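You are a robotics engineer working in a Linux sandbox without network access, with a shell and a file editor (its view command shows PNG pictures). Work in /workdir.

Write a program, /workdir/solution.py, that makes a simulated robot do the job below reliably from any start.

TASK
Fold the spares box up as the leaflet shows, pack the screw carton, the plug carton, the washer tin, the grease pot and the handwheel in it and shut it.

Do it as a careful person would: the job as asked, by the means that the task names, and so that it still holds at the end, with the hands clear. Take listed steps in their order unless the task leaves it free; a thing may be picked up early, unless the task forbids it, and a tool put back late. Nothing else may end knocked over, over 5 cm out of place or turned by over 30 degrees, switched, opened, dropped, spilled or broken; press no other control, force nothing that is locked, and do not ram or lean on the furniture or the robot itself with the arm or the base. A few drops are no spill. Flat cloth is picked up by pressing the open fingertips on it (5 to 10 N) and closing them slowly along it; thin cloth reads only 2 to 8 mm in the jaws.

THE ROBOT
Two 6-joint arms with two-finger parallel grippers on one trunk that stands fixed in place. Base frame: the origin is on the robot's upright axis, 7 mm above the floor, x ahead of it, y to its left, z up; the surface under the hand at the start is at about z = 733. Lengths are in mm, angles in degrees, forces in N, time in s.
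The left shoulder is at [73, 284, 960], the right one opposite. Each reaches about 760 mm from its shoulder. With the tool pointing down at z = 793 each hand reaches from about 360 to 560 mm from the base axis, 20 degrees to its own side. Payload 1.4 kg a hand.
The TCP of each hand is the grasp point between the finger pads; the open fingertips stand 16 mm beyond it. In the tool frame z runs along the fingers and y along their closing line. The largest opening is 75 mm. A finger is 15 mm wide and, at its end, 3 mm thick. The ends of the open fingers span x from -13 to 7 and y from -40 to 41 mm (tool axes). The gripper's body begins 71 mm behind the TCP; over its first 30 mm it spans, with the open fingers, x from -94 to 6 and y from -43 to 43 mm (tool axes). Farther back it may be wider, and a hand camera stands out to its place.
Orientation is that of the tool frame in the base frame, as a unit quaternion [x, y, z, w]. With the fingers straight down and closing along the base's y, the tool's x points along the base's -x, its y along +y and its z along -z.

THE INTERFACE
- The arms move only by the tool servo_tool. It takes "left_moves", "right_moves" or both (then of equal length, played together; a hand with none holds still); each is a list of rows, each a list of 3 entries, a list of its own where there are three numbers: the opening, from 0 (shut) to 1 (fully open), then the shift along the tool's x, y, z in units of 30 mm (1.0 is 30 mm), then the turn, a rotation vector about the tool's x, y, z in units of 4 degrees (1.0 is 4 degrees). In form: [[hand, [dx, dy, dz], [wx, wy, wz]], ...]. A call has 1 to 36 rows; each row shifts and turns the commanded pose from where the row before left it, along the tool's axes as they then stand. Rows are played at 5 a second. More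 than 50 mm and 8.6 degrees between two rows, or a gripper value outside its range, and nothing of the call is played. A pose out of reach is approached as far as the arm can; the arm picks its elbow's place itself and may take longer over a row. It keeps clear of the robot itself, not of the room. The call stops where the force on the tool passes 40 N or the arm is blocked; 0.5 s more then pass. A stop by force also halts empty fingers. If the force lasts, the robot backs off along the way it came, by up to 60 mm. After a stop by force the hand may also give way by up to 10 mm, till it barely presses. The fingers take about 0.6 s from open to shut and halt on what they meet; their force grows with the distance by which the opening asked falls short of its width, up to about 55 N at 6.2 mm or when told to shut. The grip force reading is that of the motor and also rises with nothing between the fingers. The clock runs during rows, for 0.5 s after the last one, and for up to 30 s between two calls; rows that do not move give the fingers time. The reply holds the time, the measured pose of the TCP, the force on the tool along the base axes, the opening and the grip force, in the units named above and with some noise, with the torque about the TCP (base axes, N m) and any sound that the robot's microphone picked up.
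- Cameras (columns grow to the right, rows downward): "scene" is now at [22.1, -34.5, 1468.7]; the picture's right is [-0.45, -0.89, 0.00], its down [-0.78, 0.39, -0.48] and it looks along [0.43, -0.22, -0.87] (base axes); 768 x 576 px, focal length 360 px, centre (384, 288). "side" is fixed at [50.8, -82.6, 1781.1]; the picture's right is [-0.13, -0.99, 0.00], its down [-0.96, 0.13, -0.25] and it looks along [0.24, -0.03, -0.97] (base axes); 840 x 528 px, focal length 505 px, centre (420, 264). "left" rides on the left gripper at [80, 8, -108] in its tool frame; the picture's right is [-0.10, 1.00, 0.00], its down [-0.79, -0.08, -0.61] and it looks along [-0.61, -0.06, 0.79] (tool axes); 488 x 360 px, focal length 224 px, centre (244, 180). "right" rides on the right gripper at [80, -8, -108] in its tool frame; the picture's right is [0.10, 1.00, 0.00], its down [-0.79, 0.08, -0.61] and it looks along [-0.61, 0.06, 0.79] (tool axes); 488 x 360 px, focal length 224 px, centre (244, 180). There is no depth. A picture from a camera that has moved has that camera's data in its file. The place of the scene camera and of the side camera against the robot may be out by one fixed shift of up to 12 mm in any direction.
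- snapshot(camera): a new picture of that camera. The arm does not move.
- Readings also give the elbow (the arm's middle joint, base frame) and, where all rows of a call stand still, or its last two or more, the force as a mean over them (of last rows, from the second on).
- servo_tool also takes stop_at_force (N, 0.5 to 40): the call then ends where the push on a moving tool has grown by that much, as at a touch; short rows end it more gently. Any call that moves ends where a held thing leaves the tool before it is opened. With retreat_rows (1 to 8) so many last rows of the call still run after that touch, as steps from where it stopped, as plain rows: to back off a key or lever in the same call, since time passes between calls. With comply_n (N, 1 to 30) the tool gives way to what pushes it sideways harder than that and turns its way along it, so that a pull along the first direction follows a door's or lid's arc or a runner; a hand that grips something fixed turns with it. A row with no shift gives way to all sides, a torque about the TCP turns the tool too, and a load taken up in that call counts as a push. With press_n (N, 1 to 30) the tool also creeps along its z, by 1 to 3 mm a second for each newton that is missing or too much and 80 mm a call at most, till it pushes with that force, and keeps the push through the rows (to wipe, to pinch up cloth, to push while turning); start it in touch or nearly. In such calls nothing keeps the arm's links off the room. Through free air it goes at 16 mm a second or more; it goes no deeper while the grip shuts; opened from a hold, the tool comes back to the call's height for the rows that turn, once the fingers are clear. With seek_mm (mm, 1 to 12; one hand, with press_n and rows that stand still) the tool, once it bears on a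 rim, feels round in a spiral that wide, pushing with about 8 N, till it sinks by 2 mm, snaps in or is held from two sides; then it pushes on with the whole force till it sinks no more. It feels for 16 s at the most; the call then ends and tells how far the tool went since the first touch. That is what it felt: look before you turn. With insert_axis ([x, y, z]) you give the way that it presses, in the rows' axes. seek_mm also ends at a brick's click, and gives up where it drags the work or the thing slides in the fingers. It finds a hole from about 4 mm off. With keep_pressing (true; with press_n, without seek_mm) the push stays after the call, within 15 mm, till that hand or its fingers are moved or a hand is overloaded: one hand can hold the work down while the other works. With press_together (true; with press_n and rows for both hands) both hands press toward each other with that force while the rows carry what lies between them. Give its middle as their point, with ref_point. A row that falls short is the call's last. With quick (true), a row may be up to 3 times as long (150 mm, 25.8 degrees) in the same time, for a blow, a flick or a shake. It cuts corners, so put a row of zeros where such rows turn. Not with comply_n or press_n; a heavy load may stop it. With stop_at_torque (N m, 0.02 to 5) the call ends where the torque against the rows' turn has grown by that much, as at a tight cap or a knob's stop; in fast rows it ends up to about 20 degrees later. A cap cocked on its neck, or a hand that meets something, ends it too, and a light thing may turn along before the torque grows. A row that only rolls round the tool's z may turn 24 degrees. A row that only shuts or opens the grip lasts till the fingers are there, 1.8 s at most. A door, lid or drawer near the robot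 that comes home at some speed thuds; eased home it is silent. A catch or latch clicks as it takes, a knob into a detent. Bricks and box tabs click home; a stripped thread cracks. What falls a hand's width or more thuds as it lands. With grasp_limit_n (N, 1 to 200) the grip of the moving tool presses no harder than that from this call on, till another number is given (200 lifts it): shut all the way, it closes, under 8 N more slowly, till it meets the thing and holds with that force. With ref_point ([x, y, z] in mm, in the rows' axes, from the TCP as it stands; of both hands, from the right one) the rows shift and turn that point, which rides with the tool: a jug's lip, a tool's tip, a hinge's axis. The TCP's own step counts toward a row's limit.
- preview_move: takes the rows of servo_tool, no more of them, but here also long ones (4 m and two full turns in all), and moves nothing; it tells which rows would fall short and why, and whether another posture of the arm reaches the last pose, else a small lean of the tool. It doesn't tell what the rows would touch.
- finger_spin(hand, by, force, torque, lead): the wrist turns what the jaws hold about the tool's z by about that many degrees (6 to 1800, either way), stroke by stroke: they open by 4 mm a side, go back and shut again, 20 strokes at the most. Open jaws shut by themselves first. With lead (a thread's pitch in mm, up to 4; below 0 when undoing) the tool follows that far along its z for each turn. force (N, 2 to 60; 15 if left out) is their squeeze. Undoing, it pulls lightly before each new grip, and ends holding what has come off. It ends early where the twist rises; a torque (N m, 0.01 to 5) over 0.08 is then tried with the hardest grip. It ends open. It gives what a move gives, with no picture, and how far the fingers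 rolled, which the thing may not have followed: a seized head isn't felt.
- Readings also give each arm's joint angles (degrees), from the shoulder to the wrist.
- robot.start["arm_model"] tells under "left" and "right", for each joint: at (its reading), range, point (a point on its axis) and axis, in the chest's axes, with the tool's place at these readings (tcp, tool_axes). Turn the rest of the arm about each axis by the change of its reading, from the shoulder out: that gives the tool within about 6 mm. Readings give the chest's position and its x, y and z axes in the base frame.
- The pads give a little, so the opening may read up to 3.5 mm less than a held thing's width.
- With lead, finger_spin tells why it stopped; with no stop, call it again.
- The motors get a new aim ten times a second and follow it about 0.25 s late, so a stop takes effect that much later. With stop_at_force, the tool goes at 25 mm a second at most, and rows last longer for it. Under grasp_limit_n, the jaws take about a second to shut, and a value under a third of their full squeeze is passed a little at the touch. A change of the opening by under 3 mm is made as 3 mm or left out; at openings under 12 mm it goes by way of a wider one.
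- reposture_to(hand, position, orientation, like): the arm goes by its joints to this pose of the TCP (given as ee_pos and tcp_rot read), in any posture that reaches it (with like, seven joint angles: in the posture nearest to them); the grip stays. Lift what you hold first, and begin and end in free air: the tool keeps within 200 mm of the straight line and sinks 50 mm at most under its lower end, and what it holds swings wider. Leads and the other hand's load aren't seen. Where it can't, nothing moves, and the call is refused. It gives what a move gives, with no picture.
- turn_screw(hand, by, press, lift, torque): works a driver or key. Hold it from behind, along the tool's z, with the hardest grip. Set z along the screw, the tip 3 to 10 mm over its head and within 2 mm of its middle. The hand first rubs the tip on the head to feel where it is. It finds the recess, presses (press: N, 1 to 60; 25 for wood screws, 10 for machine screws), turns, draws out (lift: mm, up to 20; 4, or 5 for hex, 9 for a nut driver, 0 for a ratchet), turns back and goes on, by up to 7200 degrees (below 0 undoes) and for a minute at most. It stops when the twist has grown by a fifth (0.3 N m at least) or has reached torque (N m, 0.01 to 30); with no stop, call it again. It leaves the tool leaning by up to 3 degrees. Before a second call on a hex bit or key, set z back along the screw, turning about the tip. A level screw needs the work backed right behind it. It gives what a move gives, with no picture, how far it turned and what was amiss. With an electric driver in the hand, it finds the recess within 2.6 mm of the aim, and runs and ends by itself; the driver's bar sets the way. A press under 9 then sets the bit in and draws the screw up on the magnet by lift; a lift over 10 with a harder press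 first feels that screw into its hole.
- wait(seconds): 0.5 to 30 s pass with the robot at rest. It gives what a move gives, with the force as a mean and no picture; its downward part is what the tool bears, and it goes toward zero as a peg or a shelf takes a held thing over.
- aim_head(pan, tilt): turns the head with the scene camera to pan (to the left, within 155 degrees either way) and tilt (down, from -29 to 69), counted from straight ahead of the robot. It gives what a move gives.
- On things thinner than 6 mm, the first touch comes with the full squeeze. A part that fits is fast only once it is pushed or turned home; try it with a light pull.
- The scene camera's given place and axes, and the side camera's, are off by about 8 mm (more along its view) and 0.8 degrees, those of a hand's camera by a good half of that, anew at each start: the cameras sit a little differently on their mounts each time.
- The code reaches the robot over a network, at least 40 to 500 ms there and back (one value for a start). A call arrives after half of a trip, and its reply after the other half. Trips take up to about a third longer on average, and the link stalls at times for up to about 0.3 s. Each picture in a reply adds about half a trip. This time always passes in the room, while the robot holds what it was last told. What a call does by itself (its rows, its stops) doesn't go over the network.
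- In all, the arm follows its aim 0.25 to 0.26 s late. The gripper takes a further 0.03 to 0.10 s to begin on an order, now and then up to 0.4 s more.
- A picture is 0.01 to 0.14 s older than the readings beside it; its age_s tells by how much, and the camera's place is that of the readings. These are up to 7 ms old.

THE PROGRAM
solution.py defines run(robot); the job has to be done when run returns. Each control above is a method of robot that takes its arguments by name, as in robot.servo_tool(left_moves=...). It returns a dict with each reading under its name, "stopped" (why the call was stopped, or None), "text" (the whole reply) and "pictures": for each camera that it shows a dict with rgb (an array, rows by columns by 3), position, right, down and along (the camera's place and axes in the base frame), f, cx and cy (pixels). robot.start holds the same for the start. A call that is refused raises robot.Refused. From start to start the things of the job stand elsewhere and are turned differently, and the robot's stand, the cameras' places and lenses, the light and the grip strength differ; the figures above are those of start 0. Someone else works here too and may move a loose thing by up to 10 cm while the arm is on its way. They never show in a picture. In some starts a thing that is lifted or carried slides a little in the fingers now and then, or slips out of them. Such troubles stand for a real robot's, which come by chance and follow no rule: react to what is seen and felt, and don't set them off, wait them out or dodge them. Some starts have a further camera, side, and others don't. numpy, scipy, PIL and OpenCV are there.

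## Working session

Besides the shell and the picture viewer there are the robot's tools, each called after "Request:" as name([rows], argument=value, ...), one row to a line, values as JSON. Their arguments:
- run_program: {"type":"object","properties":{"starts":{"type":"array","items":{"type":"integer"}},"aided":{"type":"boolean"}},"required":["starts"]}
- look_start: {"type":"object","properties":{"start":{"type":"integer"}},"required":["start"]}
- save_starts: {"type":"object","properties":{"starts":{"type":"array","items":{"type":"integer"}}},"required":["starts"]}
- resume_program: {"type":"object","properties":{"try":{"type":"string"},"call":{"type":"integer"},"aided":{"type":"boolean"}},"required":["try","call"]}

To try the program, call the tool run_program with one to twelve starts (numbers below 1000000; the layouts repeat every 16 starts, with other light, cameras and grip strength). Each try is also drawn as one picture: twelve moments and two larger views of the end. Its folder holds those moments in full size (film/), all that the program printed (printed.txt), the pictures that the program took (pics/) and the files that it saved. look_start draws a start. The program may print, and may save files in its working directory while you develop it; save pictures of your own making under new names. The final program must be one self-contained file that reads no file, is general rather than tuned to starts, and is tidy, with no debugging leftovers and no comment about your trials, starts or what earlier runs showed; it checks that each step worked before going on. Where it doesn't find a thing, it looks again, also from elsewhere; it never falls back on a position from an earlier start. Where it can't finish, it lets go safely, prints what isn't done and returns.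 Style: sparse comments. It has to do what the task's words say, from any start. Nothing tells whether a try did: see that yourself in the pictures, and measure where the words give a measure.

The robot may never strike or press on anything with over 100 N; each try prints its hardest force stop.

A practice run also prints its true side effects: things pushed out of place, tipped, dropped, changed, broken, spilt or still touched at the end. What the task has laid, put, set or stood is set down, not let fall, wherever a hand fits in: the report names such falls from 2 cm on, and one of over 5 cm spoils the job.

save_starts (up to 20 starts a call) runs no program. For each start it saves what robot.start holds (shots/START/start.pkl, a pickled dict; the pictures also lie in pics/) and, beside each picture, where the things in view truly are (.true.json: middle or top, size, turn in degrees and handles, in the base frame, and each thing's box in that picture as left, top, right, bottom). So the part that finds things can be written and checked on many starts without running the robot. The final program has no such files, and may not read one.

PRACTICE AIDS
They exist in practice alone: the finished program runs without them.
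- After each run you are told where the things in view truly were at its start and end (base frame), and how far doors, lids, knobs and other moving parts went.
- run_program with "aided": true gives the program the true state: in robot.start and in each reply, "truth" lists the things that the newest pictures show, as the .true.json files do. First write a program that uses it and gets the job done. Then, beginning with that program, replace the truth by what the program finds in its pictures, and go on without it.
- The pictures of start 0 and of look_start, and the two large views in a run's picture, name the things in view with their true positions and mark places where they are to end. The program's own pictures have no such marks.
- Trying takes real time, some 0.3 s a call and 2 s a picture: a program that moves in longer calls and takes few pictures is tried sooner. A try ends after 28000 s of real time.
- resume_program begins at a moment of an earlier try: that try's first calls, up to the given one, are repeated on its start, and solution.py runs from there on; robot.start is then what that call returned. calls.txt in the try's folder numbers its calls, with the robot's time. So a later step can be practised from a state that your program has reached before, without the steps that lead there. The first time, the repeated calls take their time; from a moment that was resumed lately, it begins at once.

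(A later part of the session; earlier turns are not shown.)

```bash
cd /workdir/src; cat b_box.py e_plan.py; cat mk.sh
```

```text
# ---------------------------------------------------------------- the box

CARD = 3.0


def blank_panels():
    """For each panel: its parent, a point of its crease, the way out from the parent and its outline when flat."""
    def band(x0, y0, x1, y1):
        return [(-x0, y0), (x0, y0), (x1, y1), (-x1, y1)]

    panels = {
        "base": (None, (0, 0), 0, band(101.5, -91.5, 101.5, 91.5)),
        "front wall": ("base", (0, -91.5), -90, band(101.5, -91.5, 101.5, -140.8)),
        "wall top": ("front wall", (0, -140.8), -90, band(97, -140.8, 97, -147.4)),
        "inner wall": ("wall top", (0, -147.4), -90, band(97, -147.4, 97, -192)),
        "back wall": ("base", (0, 91.5), 90, band(101.5, 91.5, 101.5, 140.5)),
        "lid": ("back wall", (0, 140.5), 90, band(96.5, 140.5, 96.5, 314.5)),
        "lid flap": ("lid", (0, 314.5), 90, band(92, 314.5, 80, 356.5)),
    }
    for name, s in (("left", -1), ("right", 1)):
        def mirrored(points, t=1):
            return [(s * x, t * y) for x, y in points]

        panels[name + " side"] = ("base", (101.5 * s, 0), 90 - 90 * s, mirrored([(101.5, -88), (150.5, -88), (150.5, 88), (101.5, 88)]))
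        panels[name + " lid wing"] = ("lid", (96.5 * s, 228), 90 - 90 * s, mirrored(
            [(96.5, 146), (111, 155), (123, 167), (132, 180.5), (138, 194), (138, 295.5), (96.5, 309.5)]))
        for end, t in (("front", -1), ("back", 1)):
            panels[f"{name} {end} ear"] = (name + " side", (126.5 * s, 88 * t), 90 * t, mirrored(
                [(104, 88), (148.6, 88), (148.6, 127), (139, 146), (104, 146)], t))
    return {name: (parent, np.array([*at, CARD / 2]), way, np.c_[outline, np.full(len(outline), CARD / 2)])
            for name, (parent, at, way, outline) in panels.items()}


PANELS = blank_panels()
SIDES = ("right side", "left side")
EARS = ("left front ear", "right front ear", "left back ear", "right back ear")
WINGS = ("right lid wing", "left lid wing")


def borne_by(names):
    """These panels and all that hang on them."""
    names = set(names)
    for name, (parent, *_) in PANELS.items():
        if parent in names:
            names.add(name)
    return names


class Box:
    """The place of the box and the angles of its creases. Its x points to the right side, its y to the back."""

    def __init__(self, centre, yaw, angles=None):
        self.centre, self.yaw, self.axes = np.array(centre, float), yaw, rot(Z, yaw)
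        self.angles, self.poses = dict(angles or dict.fromkeys(PANELS, 0.0)), {"base": (self.centre, self.axes)}

    def moved(self, centre, yaw):
        return Box(centre, yaw, self.angles)

    def folded(self, angles):
        return Box(self.centre, self.yaw, {**self.angles, **angles})

    def at(self, x, y, z):
        return self.centre + self.axes @ (x, y, z)

    def distance(self, other):
        return np.linalg.norm(np.r_[(other.centre - self.centre)[:2], 2.5 * (other.yaw - self.yaw)])

    def holds(self, p):
        return np.abs((p - self.centre) @ self.axes[:, :2]).max() < 95

    def pose(self, name):
        """Shift and turn that take a panel from the flat drawing to where it is."""
        if name not in self.poses:
            parent, pivot, way, _ = PANELS[name]
            o, M = self.pose(parent)
            turn = rot(heading(way - 90), self.angles[name])
            self.poses[name] = o + M @ (pivot - turn @ pivot), M @ turn
        return self.poses[name]

    def crease(self, name):
        """A crease's middle and axes: x out of the parent panel, y along the crease, z to the inside of the box."""
        parent, pivot, way, _ = PANELS[name]
        o, M = self.pose(parent)
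        return o + M @ pivot, M @ rot(Z, way)

    def outline(self, name):
        o, M = self.pose(name)
        return o + PANELS[name][3] @ M.T

    def blocks(self, without=()):
        return [block(*self.pose(name), flat.min(0) - Z * CARD / 2, flat.max(0) + Z * CARD / 2)
                for name, (_, _, _, flat) in PANELS.items() if name not in without]

    def hides(self, eye, points):
        hidden = np.zeros(len(points), bool)
        for middle, axes, half in self.blocks():
            a, b = (eye - middle) @ axes, (points - middle) @ axes
            crossing = a + (b - a) * a[2] / (a[2] - b[:, 2:] + 1e-9)
            hidden |= (a[2] * b[:, 2] < 0) & (np.abs(b[:, 2]) > 0.5) & (np.abs(crossing) < half).all(1)
        return hidden


# ---------------------------------------------------------------- setting the box where the hands can work on it

ALL_CARD = ("bench", *PANELS)


class Hinge:
    """A crease, and steps for an open hand that reaches across it. A positive roll turns it the way the card folds.

    The way is the hand's place along the crease, which way round it is and how it leans along the crease."""

    def __init__(self, box, name, way=(0, 1, 0)):
        self.origin, self.axes = box.crease(name)
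        self.along, self.flip, self.pitch = way

    def out(self, angle):
        return self.axes @ rot(Y, -angle)[:, 0]

    def point(self, angle, radius):
        return self.origin + self.axes[:, 1] * self.along + self.out(angle) * radius - self.out(angle + 90) * CARD / 2

    def polar(self, p):
        x, _, z = (p - self.origin) @ self.axes
        radius = np.hypot(x, z)
        return wrap(np.degrees(np.arctan2(z, x) + CARD / 2 / radius) - 90) + 90, radius

    def step(self, p, roll, width, finger=1, depth=0.0, **more):
        """The pad of the outer (1) or the inner (-1) finger at p, so far from its end."""
        R = self.axes @ rot(Y, -roll) @ rot(X, self.pitch) @ leaning(90 * self.flip)
        up = R.T @ self.out(roll + 90)
        across = finger * np.sign(R[:, 1] @ self.axes[:, 0]) * width / 2
        return Step(p, R, width, TIP + (-5 * np.clip(10 * up[0], -1, 1), across, 0) + depth * up, **more)


def each_way(steps, alongs, pitches=range(-30, 31, 10), **more):
    """Options for both hands, from a function that gives the key steps for a way of reaching across a crease."""
    ways = {way: steps(way) for way in product(alongs, (1, -1), pitches)}
    return [Option(hand, own, abs(way[0]) / 40 + (way[2] / 11) ** 2, way, **more) for way, own in ways.items() for hand in HANDS]


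def lowest(R):
    """The point of the shut fingertips that touches a level surface first."""
    return TIP - np.clip(10 * R[2], -1, 1) * (5, 2, 0)


def pinch(box, name, way, angle=None):
    """The fingers shut on a standing panel."""
    hinge, angle = Hinge(box, name, way), angle or box.angles[name]
    return hinge.step(hinge.point(angle, 22) + hinge.out(angle + 90) * CARD / 2, angle - 90, 0, speed=35)


def presses(box, spots, force, against=0 * Z):
    """The ways to hold the card down with shut fingers, and what they may touch."""
    options, attitudes = [], [(0, 0), *product(range(0, 360, 45), (17, 34))]
    for yaw, (toward, lean) in product(range(0, 360, 45), attitudes):
        R = leaning(yaw, toward, lean)
        for spot in spots:
            down = Step(box.at(*spot, CARD), R, 0, lowest(R), speed=30)
            steps = [down.shifted(-70 * R[:, 2]), down, down.but(push=against - force * Z), down.but(push=-force * Z)]
            options += [Option(hand, steps, lean / 8) for hand in HANDS]
    return options, ["bench"] + [name for name in PANELS if box.pose(name)[1][2, 2] > 0.98]


def clamps(box, ys, force=7):
    """The ways to hold the box by one of its standing sides."""
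    def steps(name, way):
        shut = pinch(box, name, way)
        return [shut.shifted(55 * Z, width=30), shut.but(width=30, hold=3), shut, shut.but(hold=6), shut.but(push=-force * Z)]

    return [option for name, s in zip(SIDES, (1, -1)) if box.angles[name] > 70
            for option in each_way(partial(steps, name), [s * y for y in ys], range(-30, 31, 15))], ALL_CARD


def drags(box):
    """The ways to set the open fingertips on the base."""
    options = []
    for x, y, yaw, pitch in product((-40, 20), (-40, 40), range(0, 360, 30), (-20, 0, 20)):
        down = Step(box.at(x, y, CARD), box.axes @ leaning(yaw) @ rot(Y, pitch), OPEN, TIP - 5 * np.sign(pitch) * X, speed=30)
        options += [Option(hand, [down.shifted(70 * Z), down, down, down.but(push=-9 * Z)], abs(pitch) / 5) for hand in HANDS]
    return options, ("bench", "base")


def approach(rig, hand, steps):
    if not rig.hold:
        rig.make_way(hand, steps)
    rig.travel(hand, steps[0])
    if rig.eyes.track([hand]) > 9:
        raise Failed("the box has moved")


@contextmanager
def holding(rig, hold):
    approach(rig, hold.hand, hold.steps)
    rig.move(hold.hand, [hold.steps[1], *hold.steps[3:]], 30)
    rig.hold = hold
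    yield
    rig.hold = None
    rig.move(hold.hand, hold.steps[1::-1])


@contextmanager
def working(rig, ways, sweeps=()):
    """Gets one hand to hold the box and the other to where its work begins; gives that hand and its way."""
    work, hold = arrange(rig, ways, sweeps)
    with holding(rig, hold):
        approach(rig, work.hand, work.steps)
        yield work.hand, work.way
        rig.make_way(hold.hand, hold.steps)


def between(box, goal, share):
    return box.moved(box.centre + share * (goal.centre - box.centre), box.yaw + share * (goal.yaw - box.yaw))


def haul(rig, goal):
    """The best grip for sliding the box toward a goal, and how far that gets it. Only a grip on a side can turn it."""
    box, shifted = rig.box, goal.moved(goal.centre, rig.box.yaw)
    grips = [(*clamps(box, (-50, 0, 50), 0), goal)]
    if not rig.packed and box.distance(shifted) > 12:
        grips.append((*drags(box), shifted))
    for share, (options, touching, end) in product((1, 0.75, 0.5, 0.3), grips):
        merits = dict.fromkeys(options, 0)
        for part in (0, 0.5, 1):
            merits = {option: merits[option] + option.merit for option in rig.rate(merits, touching, between(box, end, part * share))}
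        if merits:
            return max(merits, key=merits.get), between(box, end, share)
    return None, box


def slide(rig, goal):
    for _ in range(5):
        box, (grip, stop) = rig.box, haul(rig, goal)
        if not grip:
            return
        turn, held = stop.axes @ box.axes.T, grip.steps[-1]
        *off, there = (step.but(p=stop.centre + turn @ (step.p - box.centre), R=turn @ step.R) for step in (*grip.steps[:2], held))
        push = held.push + (0.5 - 0.45 * held.push[2]) * unit(there.p - held.p)
        steps = [*grip.steps, held.but(push=push), there.but(push=push, hold=1), there, *off[::-1]]
        approach(rig, grip.hand, steps)
        rig.move(grip.hand, steps[1:], 25)
        rig.box = stop
        rig.park(grip.hand)
        rig.eyes.track(shift=15, turn=8)
        log('slid', grip.hand[0], round(rig.box.distance(stop)), round(rig.box.distance(goal)))
        if rig.box.distance(goal) < 14:
            return


def clearance(box, poses, things):
    """How far the box stays from these things in each pose, given as x, y, z and yaw."""
    points = (rim(box)[0][::3] - box.centre) @ box.axes
    return block_gaps(poses[:, None, :3] + points @ rot(Z, -poses[:, 3]), 0, things).min(1)


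def roomy(rig, poses, sweeps, gap):
    """The poses in which the box can go through these sets of angles."""
    for angles in sweeps:
        poses = poses[clearance(rig.box.folded(angles), poses, rig.walls + TRUNK) > gap]
    return poses


def places(rig, sweeps):
    """The poses on the bench to which the box can be slid in a straight line, and how many spares are in the way."""
    box, here = rig.box, np.r_[rig.box.centre, rig.box.yaw]
    turns, pitch = (range(-50, 51, 10), 20) if max(map(box.angles.get, SIDES)) > 70 else ([0], 10)
    goals = np.array([(x, y, here[2], here[3] + turn) for x, y, turn in product(range(240, 600, pitch), range(-340, 220, pitch), turns)])
    goals = goals[(rig.inland(goals[:, :3]) > 80) & (rig.inland(goals[:, :3] + 110 * rot(Z, goals[:, 3])[..., 1]) > 25)]
    goals = roomy(rig, goals, [{}, *sweeps], 12)
    least, shares = min(clearance(box, here[None], rig.walls + TRUNK)[0] - 1, 10), np.linspace(0.1, 1, 10)
    for share in shares:
        goals = goals[clearance(box, here + share * (goals - here), rig.walls + TRUNK) > least]
    blocked = np.zeros(len(goals))
    for spare in rig.spares.values():
        blocked += leeway(box, here + shares[:, None, None] * (goals - here), spare.foot).min(0) < spare.radius + 8
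    return goals, blocked


def leeway(box, poses, points):
    """How far points of the bench are from the box in these poses."""
    local = np.einsum("...i,...ij", points - poses[..., :3], rot(Z, poses[..., 3]))
    return block_gaps(local, 0, box.moved(0 * Z, 0).blocks())


def best_place(rig, goals, blocked, worth):
    """Tries the goals, each time the one that may be the best for all that is known."""
    points, bounds, found = goals * (1, 1, 0, 2.5), np.zeros(len(goals)), [(-np.inf, 0)]
    fares = np.linalg.norm(points - np.r_[rig.box.centre[:2], 0, 2.5 * rig.box.yaw], axis=1) / 30 + 24 * blocked ** 0.7
    while len(found) <= min(len(goals), np.interp(max(found)[0], (-90, -45, -25), (150, 40, 10))):
        k = np.argmax(bounds - fares)
        found.append((worth(rig.box.moved(goals[k, :3], goals[k, 3])) - fares[k], k))
        bounds = np.minimum(bounds, found[-1][0] + fares[k] + 1.5 * np.linalg.norm(points - points[k], axis=1))
        bounds[k] = -np.inf
    value, k = max(found)
    return (rig.box.moved(goals[k, :3], goals[k, 3]), value) if len(goals) and value + fares[k] > -100 else (None, -np.inf)


def best_ways(rig, box, works, holds=None):
    """The best options for working and for holding, were the box to lie like this one, and their merit."""
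    def rated(options, touching=ALL_CARD, angles=()):
        return rig.rate(options, touching, box.folded(dict(angles)))

    works = rated(*works)
    if not works:
        return None, None, -150
    work, hold, value = rig.pair(works, rated(*holds)) if holds else (works[0], None, 2 * works[0].merit)
    return work, hold, max(value, works[0].merit - 100)


def arrange(rig, ways, sweeps=()):
    """Slides the box, if need be, to where one of the ways can be carried out with room to spare, and returns the best."""
    enough = -45
    for _ in range(4):
        box, options = rig.box, ways(rig.box)
        free = len(roomy(rig, np.array([[*box.centre, box.yaw]]), sweeps, 2))
        work, hold, value = best_ways(rig, box, *options) if free else (None, None, -np.inf)
        if value < enough:
            rig.eyes.count_spares()
            goal, promise = best_place(rig, *places(rig, sweeps), lambda there: best_ways(rig, there, *options)[2])
            log_place(value, goal, promise)
        if work and (value >= enough or value > promise - 5):
            log_plan(rig, work, hold, value)
            return work, hold
        if not goal:
            break
        clear_way(rig, goal)
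        slide(rig, goal)
        enough = min(enough, promise - 15)
    raise Failed("the hands cannot get at the box")
# usage: mk.sh 'body of main' [RUN/CALL.pkl [call]]
cd /workdir/src; cat a_kin.py b_box.py c_rig.py d_see.py e_plan.py f_fold.py g_pack.py h_lid.py i_run.py x_practice.py > ../solution.py
if [ -f "$1" ]; then cat $1 >> ../solution.py; else printf '\n\ndef main(rig):\n    global LOUD, WATCH; %s\n' "$1" >> ../solution.py; fi
python3 -c "
import sys,zlib,base64,glob
if len(sys.argv)>1:
    r,n=sys.argv[1].split('/'); f=glob.glob(f'/workdir/runs/{r}*/{n}.pkl')[0]
    print('STATE =',repr(base64.b85encode(zlib.compress(open(f,'rb').read())))); print('FIRST_CALL =',sys.argv[2] if len(sys.argv)>2 else n)
else: print('STATE = None')" $2 $3 >> ../solution.py
python3 -m py_compile ../solution.py; rm -rf ../__pycache__
```

```bash
cd /workdir/src; cat d_see.py
```

```text
# ---------------------------------------------------------------- seeing

BENCH_HEIGHT = 740.0
MOUNTS = {"left": ((79.7, 8.1, -108.1), (-0.4974, -0.5472, 1.6015)), "right": ((80.7, -8.3, -107.3), (-0.5342, -0.4841, 1.4144))}
FINGER_OUTLINE = np.array([(9.8, 19, -48), (6, 7.5, -10.5), (6, 2.7, 16), (6, 0, 16), (-7, 0, 16), (-40, -0.3, -34)])


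def rim_samples():
    """Points along the edges of each panel, the way out of the panel there, and whether that edge is a cut one."""
    rows = []
    for index, (_, _, _, flat) in enumerate(PANELS.values()):
        for a, b in zip(flat, np.roll(flat, -1, 0)):
            out = unit(np.cross(b - a, Z))
            out *= np.sign(out @ (a - flat.mean(0)))
            for point in np.linspace(a, b, 2 * int(np.linalg.norm(b - a) / 7) + 1)[1::2]:
                cut = all(cv2.pointPolygonTest(np.float32(other[3][:, :2]), tuple((point + out)[:2]), False) < 0 for other in PANELS.values())
                rows.append((index, point, out, cut))
    return [np.array(column) for column in zip(*rows)]


RIM_PANEL, RIM_POINT, RIM_OUT, RIM_CUT = rim_samples()
RIM_EDGE = np.cumsum(np.r_[0, (np.diff(RIM_PANEL) != 0) | (np.abs(np.diff(RIM_OUT, axis=0)).max(1) > 0.01)])


def rim(box):
    """The rim's points in the room, with the ways out and the panels' normals."""
    shifts, turns = (np.array(part)[RIM_PANEL] for part in zip(*map(box.pose, PANELS)))
    return shifts + np.einsum("nij,nj->ni", turns, RIM_POINT), np.einsum("nij,nj->ni", turns, RIM_OUT), turns[..., 2]


class Lens:
    def __init__(self, place, axes, f, centre):
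        self.place, self.axes, self.f, self.centre = place, axes, f, centre

    def pixels(self, points):
        seen = (points - self.place) @ self.axes
        return np.clip(seen[..., :2] * self.f / np.maximum(seen[..., 2:], 1.0), -2e4, 2e4) + self.centre

    def on_level(self, pixels, z):
        rays = (pixels - self.centre) / self.f @ self.axes.T[:2] + self.axes[:, 2]
        return self.place + rays * (z - self.place[2]) / np.minimum(rays[..., 2:], -0.05)

    def edges(self, points, alongs, outs):
        """The pixels of points on edges, and the edges' normals in the picture."""
        at = self.pixels(points)
        normals = unit(self.pixels(points + alongs) - at)[:, ::-1] * (-1, 1)
        return at, normals * np.sign(((self.pixels(points + outs) - at) * normals).sum(1))[:, None]


def sample(image, pixels):
    return map_coordinates(image, [pixels[..., 1], pixels[..., 0]], np.float32, order=1)


def across(image, at, normals, offsets):
    return sample(image, at[:, None] + normals[:, None] * np.reshape(offsets, (-1, 1)))


class View:
    """A picture with its colours sorted. The green of the bench tells the camera's colour cast."""

    def __init__(self, camera, picture, cast=None):
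        self.camera, self.picture = camera, picture
        self.q, self.mount, self.arms = None, None, []
        self.rgb = cv2.GaussianBlur(np.float32(picture["rgb"]), (0, 0), 0.8)
        r, g, b = np.moveaxis(self.rgb, 2, 0)
        warm, golden = (r - g) / (r + g + 8), (g - b) / (g + b + 8)
        bench = (warm < -0.025) & (golden > 0.02)
        if bench.sum() > (500 if cast is None else 5000):
            cast = np.median([warm[bench], golden[bench]], 1) - (-0.095, 0.04)
        self.cast = cast
        self.warm, self.golden = np.subtract([warm, golden], np.reshape((0.02, 0.06) if cast is None else cast, (2, 1, 1)))
        self.ruddy = r - g
        self.card = (np.abs(self.warm - 0.095) < 0.05) & (np.abs(self.golden - 0.135) < 0.08)
        self.green = (self.warm < -0.045) & (self.golden > -0.04)
        level = np.median(np.r_[g[self.green | self.card], 90])
        self.pale = (np.abs(self.warm + 0.005) < 0.04) & (g > 1.05 * level)
        patches = cv2.connectedComponents(np.uint8(self.rgb.max(2) < 0.6 * level))[1]
        self.dark = ~np.isin(patches, [0, *patches[-1]])
        self.kind = np.float32(self.card) - (self.green | self.pale)
        self.light = np.log(r + 12)
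        self.flutes = np.tanh(cv2.GaussianBlur(cv2.morphologyEx(self.light, cv2.MORPH_BLACKHAT, np.ones((7, 7))), (0, 0), 1) / 0.35)

    def lens(self, errors):
        """The errors are the camera's turn, that of its focal length in percent, and those of what carries it."""
        picture = self.picture
        if self.camera == "scene":
            place = picture["position"] + errors[4:]
            axes = turned(errors[:3]) @ Rot.from_matrix(np.transpose([picture[key] for key in ("right", "down", "along")])).as_matrix()
        else:
            p, R = Build(self.camera, errors[4:]).pose(self.q)
            place = p + R @ (MOUNTS[self.camera][0] + self.mount)
            axes = R @ turned(errors[:3]) @ Rot.from_rotvec(MOUNTS[self.camera][1]).as_matrix()
        return Lens(place, axes, picture["f"] * (1 + errors[3] / 100), np.array([picture["cx"], picture["cy"]]) - 0.5)

    def cover(self, lens, box):
        mask = np.zeros(self.card.shape, np.uint8)
        for name in PANELS:
            cv2.fillPoly(mask, [np.int32(lens.pixels(box.outline(name)).round())], 1)
        return mask

    def misfit(self, lens, box):
        """The share of bare bench where the box should be."""
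        inside = cv2.erode(self.cover(lens, box), np.ones((5, 5))) > 0
        return self.green[inside].sum() / ((self.green | self.card)[inside].sum() + 1)

    def past_arms(self, lens):
        clear = np.pad(np.ones(np.subtract(self.card.shape, 4), np.uint8), 2)
        for centres, radii in self.arms:
            for pixel, depth, radius in zip(lens.pixels(centres), (centres - lens.place) @ lens.axes[:, 2], radii):
                if depth > 1.5 * radius + 10:
                    cv2.circle(clear, tuple(map(int, pixel)), int(lens.f * (radius + 2) / depth), 0, -1)
        return clear

    def likeness(self, lens, clear, box, names):
        """How well the picture bears out the faces and edges of these panels, and the dark flutes in the cut ones."""
        points, outs, faces = rim(box)
        own = np.isin(RIM_PANEL, [list(PANELS).index(name) for name in names])
        own[own] = ~box.hides(lens.place, points[own] + outs[own])
        points, outs, faces = points[own], outs[own], faces[own]
        alongs, sights = np.cross(outs, faces), unit(lens.place - points)
        facing, at = (outs * sights).sum(1) > 0, lens.pixels(points)
        weight = np.minimum(np.linalg.norm(lens.pixels(points + 7 * alongs) - at, axis=1), 7) * sample(clear, at)
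        score = 2 * (weight * RIM_CUT[own] * facing) @ sample(self.flutes, at)
        for face in (faces, -faces):
            sides = across(self.light, *lens.edges(points + face * CARD / 2, alongs, np.cross(alongs, sights)), (-1, 1))
            steps = np.tanh((sides[:, 1] - sides[:, 0]) / 0.3) * (facing | ((face * sights).sum(1) > 0))
            score += np.abs(np.bincount(RIM_EDGE[own], weight * steps, 1)).sum()
        return score + 0.08 * self.kind[(self.cover(lens, box) & clear) > 0].sum()

    def skyline(self, lens, box):
        """Which of the rim's points lie on the box's outline, with their pixels and normals."""
        points, outs, faces = rim(box)
        alongs = np.cross(outs, faces)
        aside = np.cross(alongs, points - lens.place)
        aside *= np.sign((aside * outs).sum(1))[:, None]
        lift = np.sign((aside * faces).sum(1))[:, None] * CARD / 2
        at, normals = lens.edges(points + lift * faces, alongs, unit(aside))
        free = across(self.cover(lens, box), at, normals, (2, 5, 8)).max(1) == 0
        free &= (at > 3).all(1) & (at < 2 * lens.centre - 3).all(1)
        return free, at[free], normals[free]

    def card_edges(self, at, normals, reach):
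        """How far along each normal the card ends; nan where it doesn't."""
        offsets = np.arange(-reach - 3, reach + 3.1, 0.5)
        kind, ruddy = (across(image, at, normals, offsets) for image in (self.kind, self.ruddy))
        drop = ruddy[:, 4:-8] - ruddy[:, 8:-4]
        score = drop * (kind[:, :-12] > 0.5) * (kind[:, 12:] < -0.5) * (1 - 0.5 * np.abs(offsets[6:-6]) / reach)
        rows, k = np.arange(len(at)), score[:, 1:-1].argmax(1) + 1
        before, peak, after = drop[rows, k - 1], drop[rows, k], drop[rows, k + 1]
        found = (score[rows, k] > 3) & (peak >= np.maximum(before, after))
        return np.where(found, offsets[k + 6] + 0.25 * (before - after) / np.minimum(before - 2 * peak + after, -1e-6), np.nan)


def mount_error(view):
    """How far a hand's camera sits from its nominal place, from the outline of the open fingers."""
    corners = FINGER_OUTLINE + Y * OPEN / 2
    points, alongs = [], []
    for side, (a, b, count) in product((1, -1), zip(corners, corners[1:], (12, 8, 3, 3, 12))):
        points += list(np.linspace(a, b, count + 2)[1:-1] * (1, side, 1))
        alongs += [unit(b - a) * (side, 1, side)] * count
    points, picture = np.array(points), view.picture
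    place, turn = MOUNTS[view.camera]
    lens = Lens(place, Rot.from_rotvec(turn).as_matrix(), picture["f"], np.array([picture["cx"], picture["cy"]]) - 0.5)
    normals = unit(lens.pixels(points + alongs) - lens.pixels(points))[:, ::-1] * (-1, 1)
    slopes = np.gradient(view.rgb[..., :2].max(2))[::-1]

    def contrast(pixels):
        return sum(sample(slope, pixels) * normals[:, k] for k, slope in enumerate(slopes))

    shifts = np.array(list(product(np.arange(-16.5, 17, 1.5), repeat=3)))
    shift = shifts[np.tanh(contrast(lens.pixels(points - shifts[:, None])) / 4).mean(1).argmax()]
    for reach in (4, 2.5, 2):
        tried = lens.pixels(points - shift) + np.multiply.outer(np.arange(-reach, reach + 0.1, 0.25), normals)
        edges = tried[contrast(tried).argmax(0), np.arange(len(points))]
        shift = least_squares(lambda s: ((lens.pixels(points - s) - edges) * normals).sum(1), shift, loss="soft_l1", f_scale=0.4).x
    return shift


class Tracker:
    """A Kalman filter over the box's place and angles and the errors of the cameras and arms."""

    PARTS = {"place": np.r_[0:4], "angles": np.r_[4:19], "scene": np.r_[19:26], "left": np.r_[26:50], "right": np.r_[50:74]}
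    PLAY = np.array([0.1, 0.15, 0.2, 0.4, 0.3, 0.3])
    HAND = np.r_[0.5, 0.5, 0.5, 1, 0.6, 1.5, 1.5, 5, 1.5, 5, PLAY, 12, 6, 6, 0.8, 0.8, 2, 2, 2]

    def __init__(self):
        self.state = np.zeros(74)
        self.spread = np.diag(np.r_[0, 0, 8, 0, 0, np.full(14, 0.4), 0.6, 0.6, 0.6, 1, 6, 6, 8, self.HAND, self.HAND] ** 2)
        self.postures = dict.fromkeys(HANDS, 0.0)

    @staticmethod
    def box_of(state):
        return Box(state[:3], state[3], zip(PANELS, state[4:19]))

    @property
    def box(self):
        return self.box_of(self.state)

    @box.setter
    def box(self, box):
        self.state[:19] = [*box.centre, box.yaw, *box.angles.values()]

    def lens(self, view):
        return view.lens(self.state[self.PARTS[view.camera]])

    def build(self, hand):
        return Build(hand, self.state[self.PARTS[hand][4:]])

    def doubt(self, shift=0.0, turn=0.0, angles=()):
        more = np.r_[shift, shift, 0, turn, [dict(angles).get(name, 0) for name in PANELS]]
        self.spread[:19, :19] += np.diag(more ** 2)

    def loosen(self, hand, q):
        """What is known of the joints' play fades as the arm moves."""
        kept = np.exp(-np.linalg.norm(q - self.postures[hand]) / 60)
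        play = self.PARTS[hand][10:16]
        self.state[play] *= kept
        self.spread[play] *= kept
        self.spread[:, play] *= kept
        self.spread[play, play] += (1 - kept ** 2) * self.PLAY ** 2
        self.postures[hand] = q

    def update(self, view):
        """Fits the box's outline to a picture. Returns how many points of it agree."""
        def outline(state):
            return view.lens(state[self.PARTS[view.camera]]).pixels(rim(self.box_of(state))[0])

        if view.camera in HANDS:
            self.loosen(view.camera, view.q)
        state, first = self.state, outline(self.state)
        slopes = np.zeros((*first.shape, len(state)))
        for k in np.r_[0:19, self.PARTS[view.camera]]:
            slopes[..., k] = (outline(state + 0.05 * np.eye(len(state))[k]) - first) / 0.05
        for reach in (45, 30, 20, 13, 8, 5, 3, 2):
            lens, box = view.lens(state[self.PARTS[view.camera]]), self.box_of(state)
            free, at, normals = view.skyline(lens, box)
            J = np.einsum("ni,nik->nk", normals, slopes[free])
            unsure = 3 * np.sqrt(np.einsum("nk,nk->n", J @ self.spread, J)) + 4
            if reach > 1.5 * unsure.max(initial=4):
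                continue
            off = view.card_edges(at, normals, reach)
            misfit = off + J @ (state - self.state)
            found = np.abs(misfit) < 1.5 * unsure
            J, misfit, left = J[found], misfit[found], off[found]
            for _ in range(6):
                noise = (0.5 + reach / 8) ** 2 * (1 + (4 * left / reach) ** 2) ** (1 if reach > 5 else 2)
                gain = np.linalg.solve(J @ self.spread @ J.T + np.diag(noise), J @ self.spread).T
                left = misfit - J @ gain @ misfit
            state = self.state + gain @ misfit
        agreeing = int((np.abs(left) < 0.8).sum())
        if agreeing < max(10, 0.6 * len(left)):
            return 0
        self.state, self.spread = state, self.spread - gain @ J @ self.spread
        self.spread = (self.spread + self.spread.T) / 2
        return agreeing


class TopView:
    """A picture redrawn from above, as if all of it lay at one height."""

    def __init__(self, view, lens, middle, size, step, yaw=0.0):
        ticks = np.arange(-size / 2, size / 2 + step / 2, step)
        self.view, self.step = view, step
        self.points = middle + ticks[:, None, None] * heading(yaw + 90) + ticks[:, None] * heading(yaw)
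        self.pixels = np.float32(lens.pixels(self.points))

    def of(self, image):
        return cv2.remap(np.float32(image), self.pixels, None, cv2.INTER_LINEAR)

    def stencil(self, polygons, reach):
        n = int(reach / self.step)
        fine = np.zeros((8 * n + 4,) * 2, np.float32)
        for polygon in polygons:
            cv2.fillPoly(fine, [np.int32(polygon[:, :2] * 4 / self.step + 4 * n + 2)], 1)
        return cv2.resize(fine, (2 * n + 1,) * 2, interpolation=cv2.INTER_AREA)

    def best(self, scores):
        k = np.unravel_index(scores.argmax(), scores.shape)
        return scores[k], self.points[k]


def slid(image, stencil):
    return cv2.filter2D(image, -1, stencil, borderType=cv2.BORDER_CONSTANT)


def find_box(view, lens, box):
    """The likeliest places for a box that is folded like this one."""
    plan = TopView(view, lens, np.array([400, 0, box.centre[2]]), 1300, 4)
    card, other = plan.of(view.card), plan.of(view.kind < 0)
    found = []
    for yaw in range(-180, 180, 3):
        outlines = (lens.pixels(box.moved(box.centre, yaw).outline(name)) for name in PANELS)
        shape = plan.stencil([lens.on_level(pixels, box.centre[2]) - box.centre for pixels in outlines], 440)
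        border = cv2.dilate(shape, np.ones((9, 9))) - shape
        found.append((*plan.best(slid(card, shape - 2 * border) - 3 * slid(other, shape)), yaw))
    return [box.moved(centre, yaw) for _, centre, yaw in sorted(found, key=lambda each: -each[0])[:6]]


def find_room(view, lens, z):
    """The bench, and the walls and the leaflet that stand at it, as blocks."""
    plan = TopView(view, lens, np.array([300, 0, z]), 1600, 3)
    green = cv2.morphologyEx(np.uint8(plan.of(view.green & (view.rgb[..., 1] > 35)) > 0.5), cv2.MORPH_OPEN, np.ones((5, 5)))
    border = plan.points[green > cv2.erode(green, np.ones((3, 3)))]

    def bounds(yaw):
        points = border @ rot(Z, yaw)
        low, high = np.percentile(points, (1.5, 98.5), axis=0)
        return (np.minimum(np.abs(points - low), np.abs(points - high))[:, :2] < 4).sum(), low, high

    yaw = max(np.arange(-20, 70, 0.5), key=lambda yaw: bounds(yaw)[0])
    axes, (_, low, high) = rot(Z, yaw), bounds(yaw)
    strip = np.stack(np.broadcast_arrays(high[0] - np.arange(100.0, 145)[:, None], np.arange(low[1], high[1]), z), -1)
    bare, pale, card = (sample(np.float32(mask), lens.pixels(strip @ axes.T)) for mask in (view.green, view.pale, view.card))
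    paper = np.convolve((pale + card - 3 * bare)[:9].mean(0), np.ones(420), "valid")
    edge = np.argmax(paper - np.arange(len(paper)) / 5)
    foot = strip[0, edge] - X * np.clip(pale[:, edge + 20:edge + 70].sum(0).mean(), 15, 35)
    return [block(0 * Z, axes, low - 40 * Z, high + 300 * Y)], [
        block(0 * Z, axes, (high[0], -2e3, 0), (2e3, 2e3, 2e3)), block(0 * Z, axes, (-500, low[1], 0), (2e3, -2e3, 2e3)),
        block(axes @ foot, axes @ rot(Y, 22.2), 0 * Z, (50, 435, 319))]


class Spare:
    """A thing to be packed. It shows its colour between two depths below its top, and may have a mark in the middle.

    One with a hub, given by its width and the height of its foot, is held by that."""

    def __init__(self, size, depths, colour, mark=None, hub=None):
        self.size, self.depths, self.colour, self.mark, self.hub = np.array(size, float), depths, colour, mark, hub
        self.round = size[0] == size[1]
        self.radius = np.linalg.norm(self.outline(0)[0])
        self.foot, self.yaw = None, 0.0

    def block(self):
        half = self.size * (0.45 if self.round else 0.5)
        return block(self.foot, rot(Z, self.yaw), half * (-1, -1, 0), (*half[:2], self.size[2]))

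    def outline(self, yaw):
        if self.round:
            return np.array([heading(deg) for deg in range(0, 360, 20)]) * self.size[0] / 2
        return np.array([(-1, -1, 0), (1, -1, 0), (1, 1, 0), (-1, 1, 0)]) * self.size / 2 @ rot(Z, yaw).T

    def find(self, view, lens, near, size, walls=()):
        """Looks for it on a square round a point of what it stands on. Returns its foot and yaw, or None."""
        top = near + self.size[2] * Z
        for size, step, turn in ((size, 2, 15), (24, 1, 2)):
            plan = TopView(view, lens, top, size + 110, step)
            own = cv2.morphologyEx(plan.of(self.colour(view)), cv2.MORPH_CLOSE, np.ones((9 // step | 1,) * 2))
            weight = np.float32((np.abs(plan.points - top).max(2) < size / 2) & (block_gaps(plan.points, 10, walls) > 0))
            if self.mark:
                weight *= np.minimum(8 * cv2.blur(plan.of(self.mark(view)), (16 // step + 1,) * 2), 1)
            found = []
            for yaw in (0,) if self.round else range(0, 180, turn):
                rims = lens.on_level(lens.pixels(np.vstack([top + self.outline(yaw) - depth * Z for depth in self.depths])), top[2])
                shape = plan.stencil([cv2.convexHull(np.float32(rims - top)[:, :2].copy())[:, 0]], 70)
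                ring = cv2.dilate(shape, np.ones((12 // step + 1,) * 2)) - shape
                found.append((*plan.best(weight * slid(own, shape / shape.sum() - ring / ring.sum())), yaw))
            score, top, yaw = max(found, key=lambda each: each[0])
        return (top - self.size[2] * Z, yaw) if score > 0.45 else None


def spares():
    return {
        "screw carton": Spare((68, 44, 22), (0, 22), lambda view: view.golden < -0.1),
        "plug carton": Spare((54, 40, 22), (0, 22), lambda view: (view.golden > 0.3) & (view.warm < 0.25)),
        "washer tin": Spare((46, 46, 20), (0, 0), lambda view: view.pale),
        "grease pot": Spare((40, 40, 24), (0, 8), lambda view: view.warm > 0.25),
        "handwheel": Spare((46, 46, 24), (12, 24), lambda view: view.dark, lambda view: view.golden > 0.17, (22, 12)),
    }


def best_of(fits):
    return max(fits, key=lambda fit: fit[1])


class Eyes:
    """Keeps the rig's knowledge of the box, the spares and its own arms up to date."""

    def __init__(self, rig):
        self.rig, self.tracker = rig, Tracker()
        self.casts, self.mounts, self.rng = {}, {hand: [] for hand in HANDS}, np.random.default_rng(0)

    def view(self, camera):
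        arms, reply = self.rig.arms, self.rig.robot.wait(seconds=0.5)
        view = View(camera, self.rig.robot.snapshot(camera=camera)["pictures"][camera], self.casts.get(camera))
        self.casts[camera] = view.cast
        for arm in arms.values():
            arm.read(reply)
            centres, radii = arm.build.balls(arm.q[None], arm.opening)
            view.arms.append((centres[0], radii))
        if camera in HANDS:
            mounts = self.mounts[camera]
            if len(mounts) < 7 and arms[camera].opening > OPEN - 1:
                mounts.append(mount_error(view))
            view.q, view.mount = arms[camera].posture(), np.median(mounts, 0)
        return view

    def fitted(self, views, box, *doubts):
        """What the tracker would make of these pictures, starting from this box, and how many points then agree."""
        tracker = deepcopy(self.tracker)
        tracker.box = box
        tracker.doubt(*doubts)
        return tracker, sum(map(tracker.update, views))

    def believe(self, tracker, agreeing):
        self.tracker, self.rig.box = tracker, tracker.box
        for hand, arm in self.rig.arms.items():
            arm.build = tracker.build(hand)
        return agreeing

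    def locate(self, view, box):
        return best_of(self.fitted([view], each, 12, 2) for each in [box] + find_box(view, self.tracker.lens(view), box))

    def confirm(self):
        view = self.view("scene")
        if view.misfit(self.tracker.lens(view), self.rig.box) > 0.04:
            raise Failed("the box has moved")

    def track(self, hands=(), shift=3, turn=1):
        """Finds the box again, which has most likely moved no further than this. Returns how far it has."""
        box, views = self.rig.box, [self.view(camera) for camera in ("scene", *hands)]
        tracker, agreeing = self.fitted(views, box, shift, turn)
        if not agreeing or views[0].misfit(tracker.lens(views[0]), tracker.box) > 0.04:
            log('LOST', agreeing, round(views[0].misfit(tracker.lens(views[0]), tracker.box), 3))
            tracker, agreeing = self.fitted(views, self.locate(views[0], box)[0].box, 12, 3)
        if not agreeing:
            raise Failed("the box is not to be seen")
        self.believe(tracker, agreeing)
        return box.distance(tracker.box)

    def gauge(self, shapes, views=()):
        """Finds out which of these sets of angles the box has. Returns whether all the pictures bear that out."""
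        views, names = views or [self.view(camera) for camera in ("scene", *HANDS)], list(shapes[0])

        def fit(box, doubt=20):
            return self.fitted(views, box, 8, 3, {name: doubt if name in names else 1 for name in list(PANELS)[1:]})

        fits, others = [fit(self.rig.box)], [self.rig.box.folded(shape) for shape in ({}, *shapes[::len(shapes) // 6])]
        if best_of(fits)[1] < 40:
            fits += map(fit, others)
            log('GLOST', [fit[1] for fit in fits])
        if best_of(fits)[1] < 40:
            fits += [fit(self.locate(views[0], other)[0].box) for other in others]
            log([fit[1] for fit in fits[-len(others):]])
        tracker = best_of(fits)[0]
        box, lenses, moving = tracker.box, [tracker.lens(view) for view in views], borne_by(names)
        clears = [view.past_arms(lens) for view, lens in zip(views, lenses)]

        @cache
        def score(angles):
            shape = box.folded(dict(zip(names, angles)))
            return sum(view.likeness(lens, clear, shape, moving) for view, lens, clear in zip(views, lenses, clears))

        best = [tuple(shape[name] for name in names) for shape in (*shapes, box.angles)]
        for step in (2, 1, 1):
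            best = [near for angles in sorted(set(best), key=score)[-5:] for near in product(*((a - step, a, a + step) for a in angles))]
        box = self.rig.box.moved(box.centre, box.yaw).folded(dict(zip(names, max(best, key=score))))
        agreeing = self.believe(*fit(box, 1.5))
        log_gauge(self, names, views, box)
        misfits = [view.misfit(self.tracker.lens(view), self.rig.box) for view in views]
        log(*[] if agreeing > 30 and misfits[0] < 0.025 and max(misfits) < 0.1 else ['UNSURE', agreeing, np.round(misfits, 3) * 100])
        return agreeing > 30 and misfits[0] < 0.025 and max(misfits) < 0.1 and self.rig.inland(box.centre) > 0

    def inspect(self, shapes):
        """Gauges with the arms out of the way, and then with each hand in turn."""
        rig = self.rig
        for _ in range(3):
            rig.park(*HANDS)
            views = [self.view("scene")]
            if "back wall" in shapes[0]:
                self.gauge(shapes, views)
            target = np.mean([rig.box.outline(name).mean(0) for name in shapes[0]], 0)
            for hand in HANDS:
                for option in self.lookouts([hand], [target])[:3]:
                    with suppress(Failed):
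                        rig.travel(hand, option.steps[0])
                        views.append(self.view(hand))
                        break
                rig.park(hand)
            if self.gauge(shapes, views):
                return
        raise Failed("the box is not to be seen")

    def survey(self):
        rig, blank = self.rig, Box((400, 0, BENCH_HEIGHT), 0)
        for pan, tilt in ((-5, 62), (15, 66), (-25, 55)):
            rig.robot.aim_head(pan=pan, tilt=tilt)
            view = self.view("scene")
            rig.bench, rig.walls = find_room(view, self.tracker.lens(view), BENCH_HEIGHT)
            rig.park(*HANDS)
            tracker, agreeing = self.locate(self.view("scene"), blank)
            if agreeing > 60:
                break
        else:
            raise Failed("the flat box is not to be seen")
        self.believe(tracker, agreeing)
        self.look_round()
        for hand in HANDS:
            self.calibrate(hand)
        self.look_round()
        for name in spares().keys() - rig.spares.keys():
            self.search(name)

    def look_round(self):
        rig, view = self.rig, self.view("scene")
        self.believe(*self.fitted([view], rig.box))
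        rig.bench, rig.walls = find_room(view, self.tracker.lens(view), rig.box.centre[2])
        for name in spares():
            self.spot(name, view)

    def count_spares(self):
        if self.rig.spares:
            self.rig.park(*HANDS)
            view = self.glance("scene")
            for name in self.rig.spares:
                self.spot(name, view, 260)

    def glance(self, camera):
        view = self.view(camera)
        self.believe(*self.fitted([view], self.rig.box, 1, 0.4))
        return view

    def spot(self, name, view, size=None):
        """Looks for a spare on a square round its last place, or on all of the bench."""
        rig = self.rig
        spare, z, lens = rig.spares.get(name) or spares()[name], rig.box.centre[2], self.tracker.lens(view)
        found = spare.find(view, lens, spare.foot if size else np.array([480, -80, z]), size or 760, rig.walls)
        if found:
            foot, spare.yaw = found
            if size and view.camera in HANDS and np.linalg.norm(foot - spare.foot) < 30:
                # A flat view tells little about the distance.
                sight = unit(foot - lens.place)
                ahead = unit(sight * (1, 1, 0))
                foot = foot - ahead * (ahead @ (foot - spare.foot)) * np.interp(-sight[2], (0.62, 0.78), (0.9, 0))
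            spare.foot, rig.spares[name] = np.array([*foot[:2], z + CARD * rig.box.holds(foot)]), spare
            log_spot(self, name, view)
        return bool(found)

    def search(self, name):
        rig = self.rig
        rig.park(*HANDS)
        if self.spot(name, self.glance("scene")):
            return
        for x, y in ((0, -300), (0, 0), (150, -450), (-100, -450), (180, -150), (-150, -150)):
            for option in self.lookouts(HANDS, [rig.box.at(x, y, 0)], 60)[:1]:
                with suppress(Failed):
                    rig.travel(option.hand, option.steps[0])
                    if self.spot(name, self.glance(option.hand)) or self.spot(name, self.glance("scene")):
                        return
        raise Failed(f"the {name} is not to be seen")

    def lookouts(self, hands, targets, count=150):
        """Free postures from which a hand's camera sees one of these points."""
        rig, rng, options = self.rig, self.rng, []
        for hand, target, _ in product(hands, targets, range(count)):
            R = leaning(*rng.uniform(0, (360, 360, 38)))
            sight = R @ (-0.45, 0, 0.89)
            if sight[2] < -0.65:
                options.append(Option(hand, [Step(target - sight * rng.uniform(230, 330), R, OPEN, np.array(MOUNTS[hand][0]))]))
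        return [option for option in rig.rate(options)
                if option.merit > -10 and rig.berth(option.balls) > 45 and rig.apart(option.hand, option.balls) > 12]

    def calibrate(self, hand):
        rig, arm = self.rig, self.rig.arms[hand]
        targets = [rig.box.at(x, y, 0) for x, y in ((-90, -120), (90, -120), (100, 100), (0, -100))]
        goals = arm.postures([option.steps[0] for option in self.lookouts([hand], targets)])
        visited, good = [], 0
        while good < 6:
            if len(visited) >= min(len(goals), 14):
                raise Failed(f"the {hand} camera does not find the box")
            novelty = np.linalg.norm(goals[:, None] - visited, axis=2).min(1) if visited else -np.abs(goals - goals.mean(0)).sum(1)
            visited.append(goals[novelty.argmax()])
            with suppress(Failed):
                rig.go(hand, visited[-1], OPEN)
                good += self.believe(*self.fitted([self.view(hand)], rig.box)) > 25
        rig.park(hand)
        arm.doubt = 0.0
```

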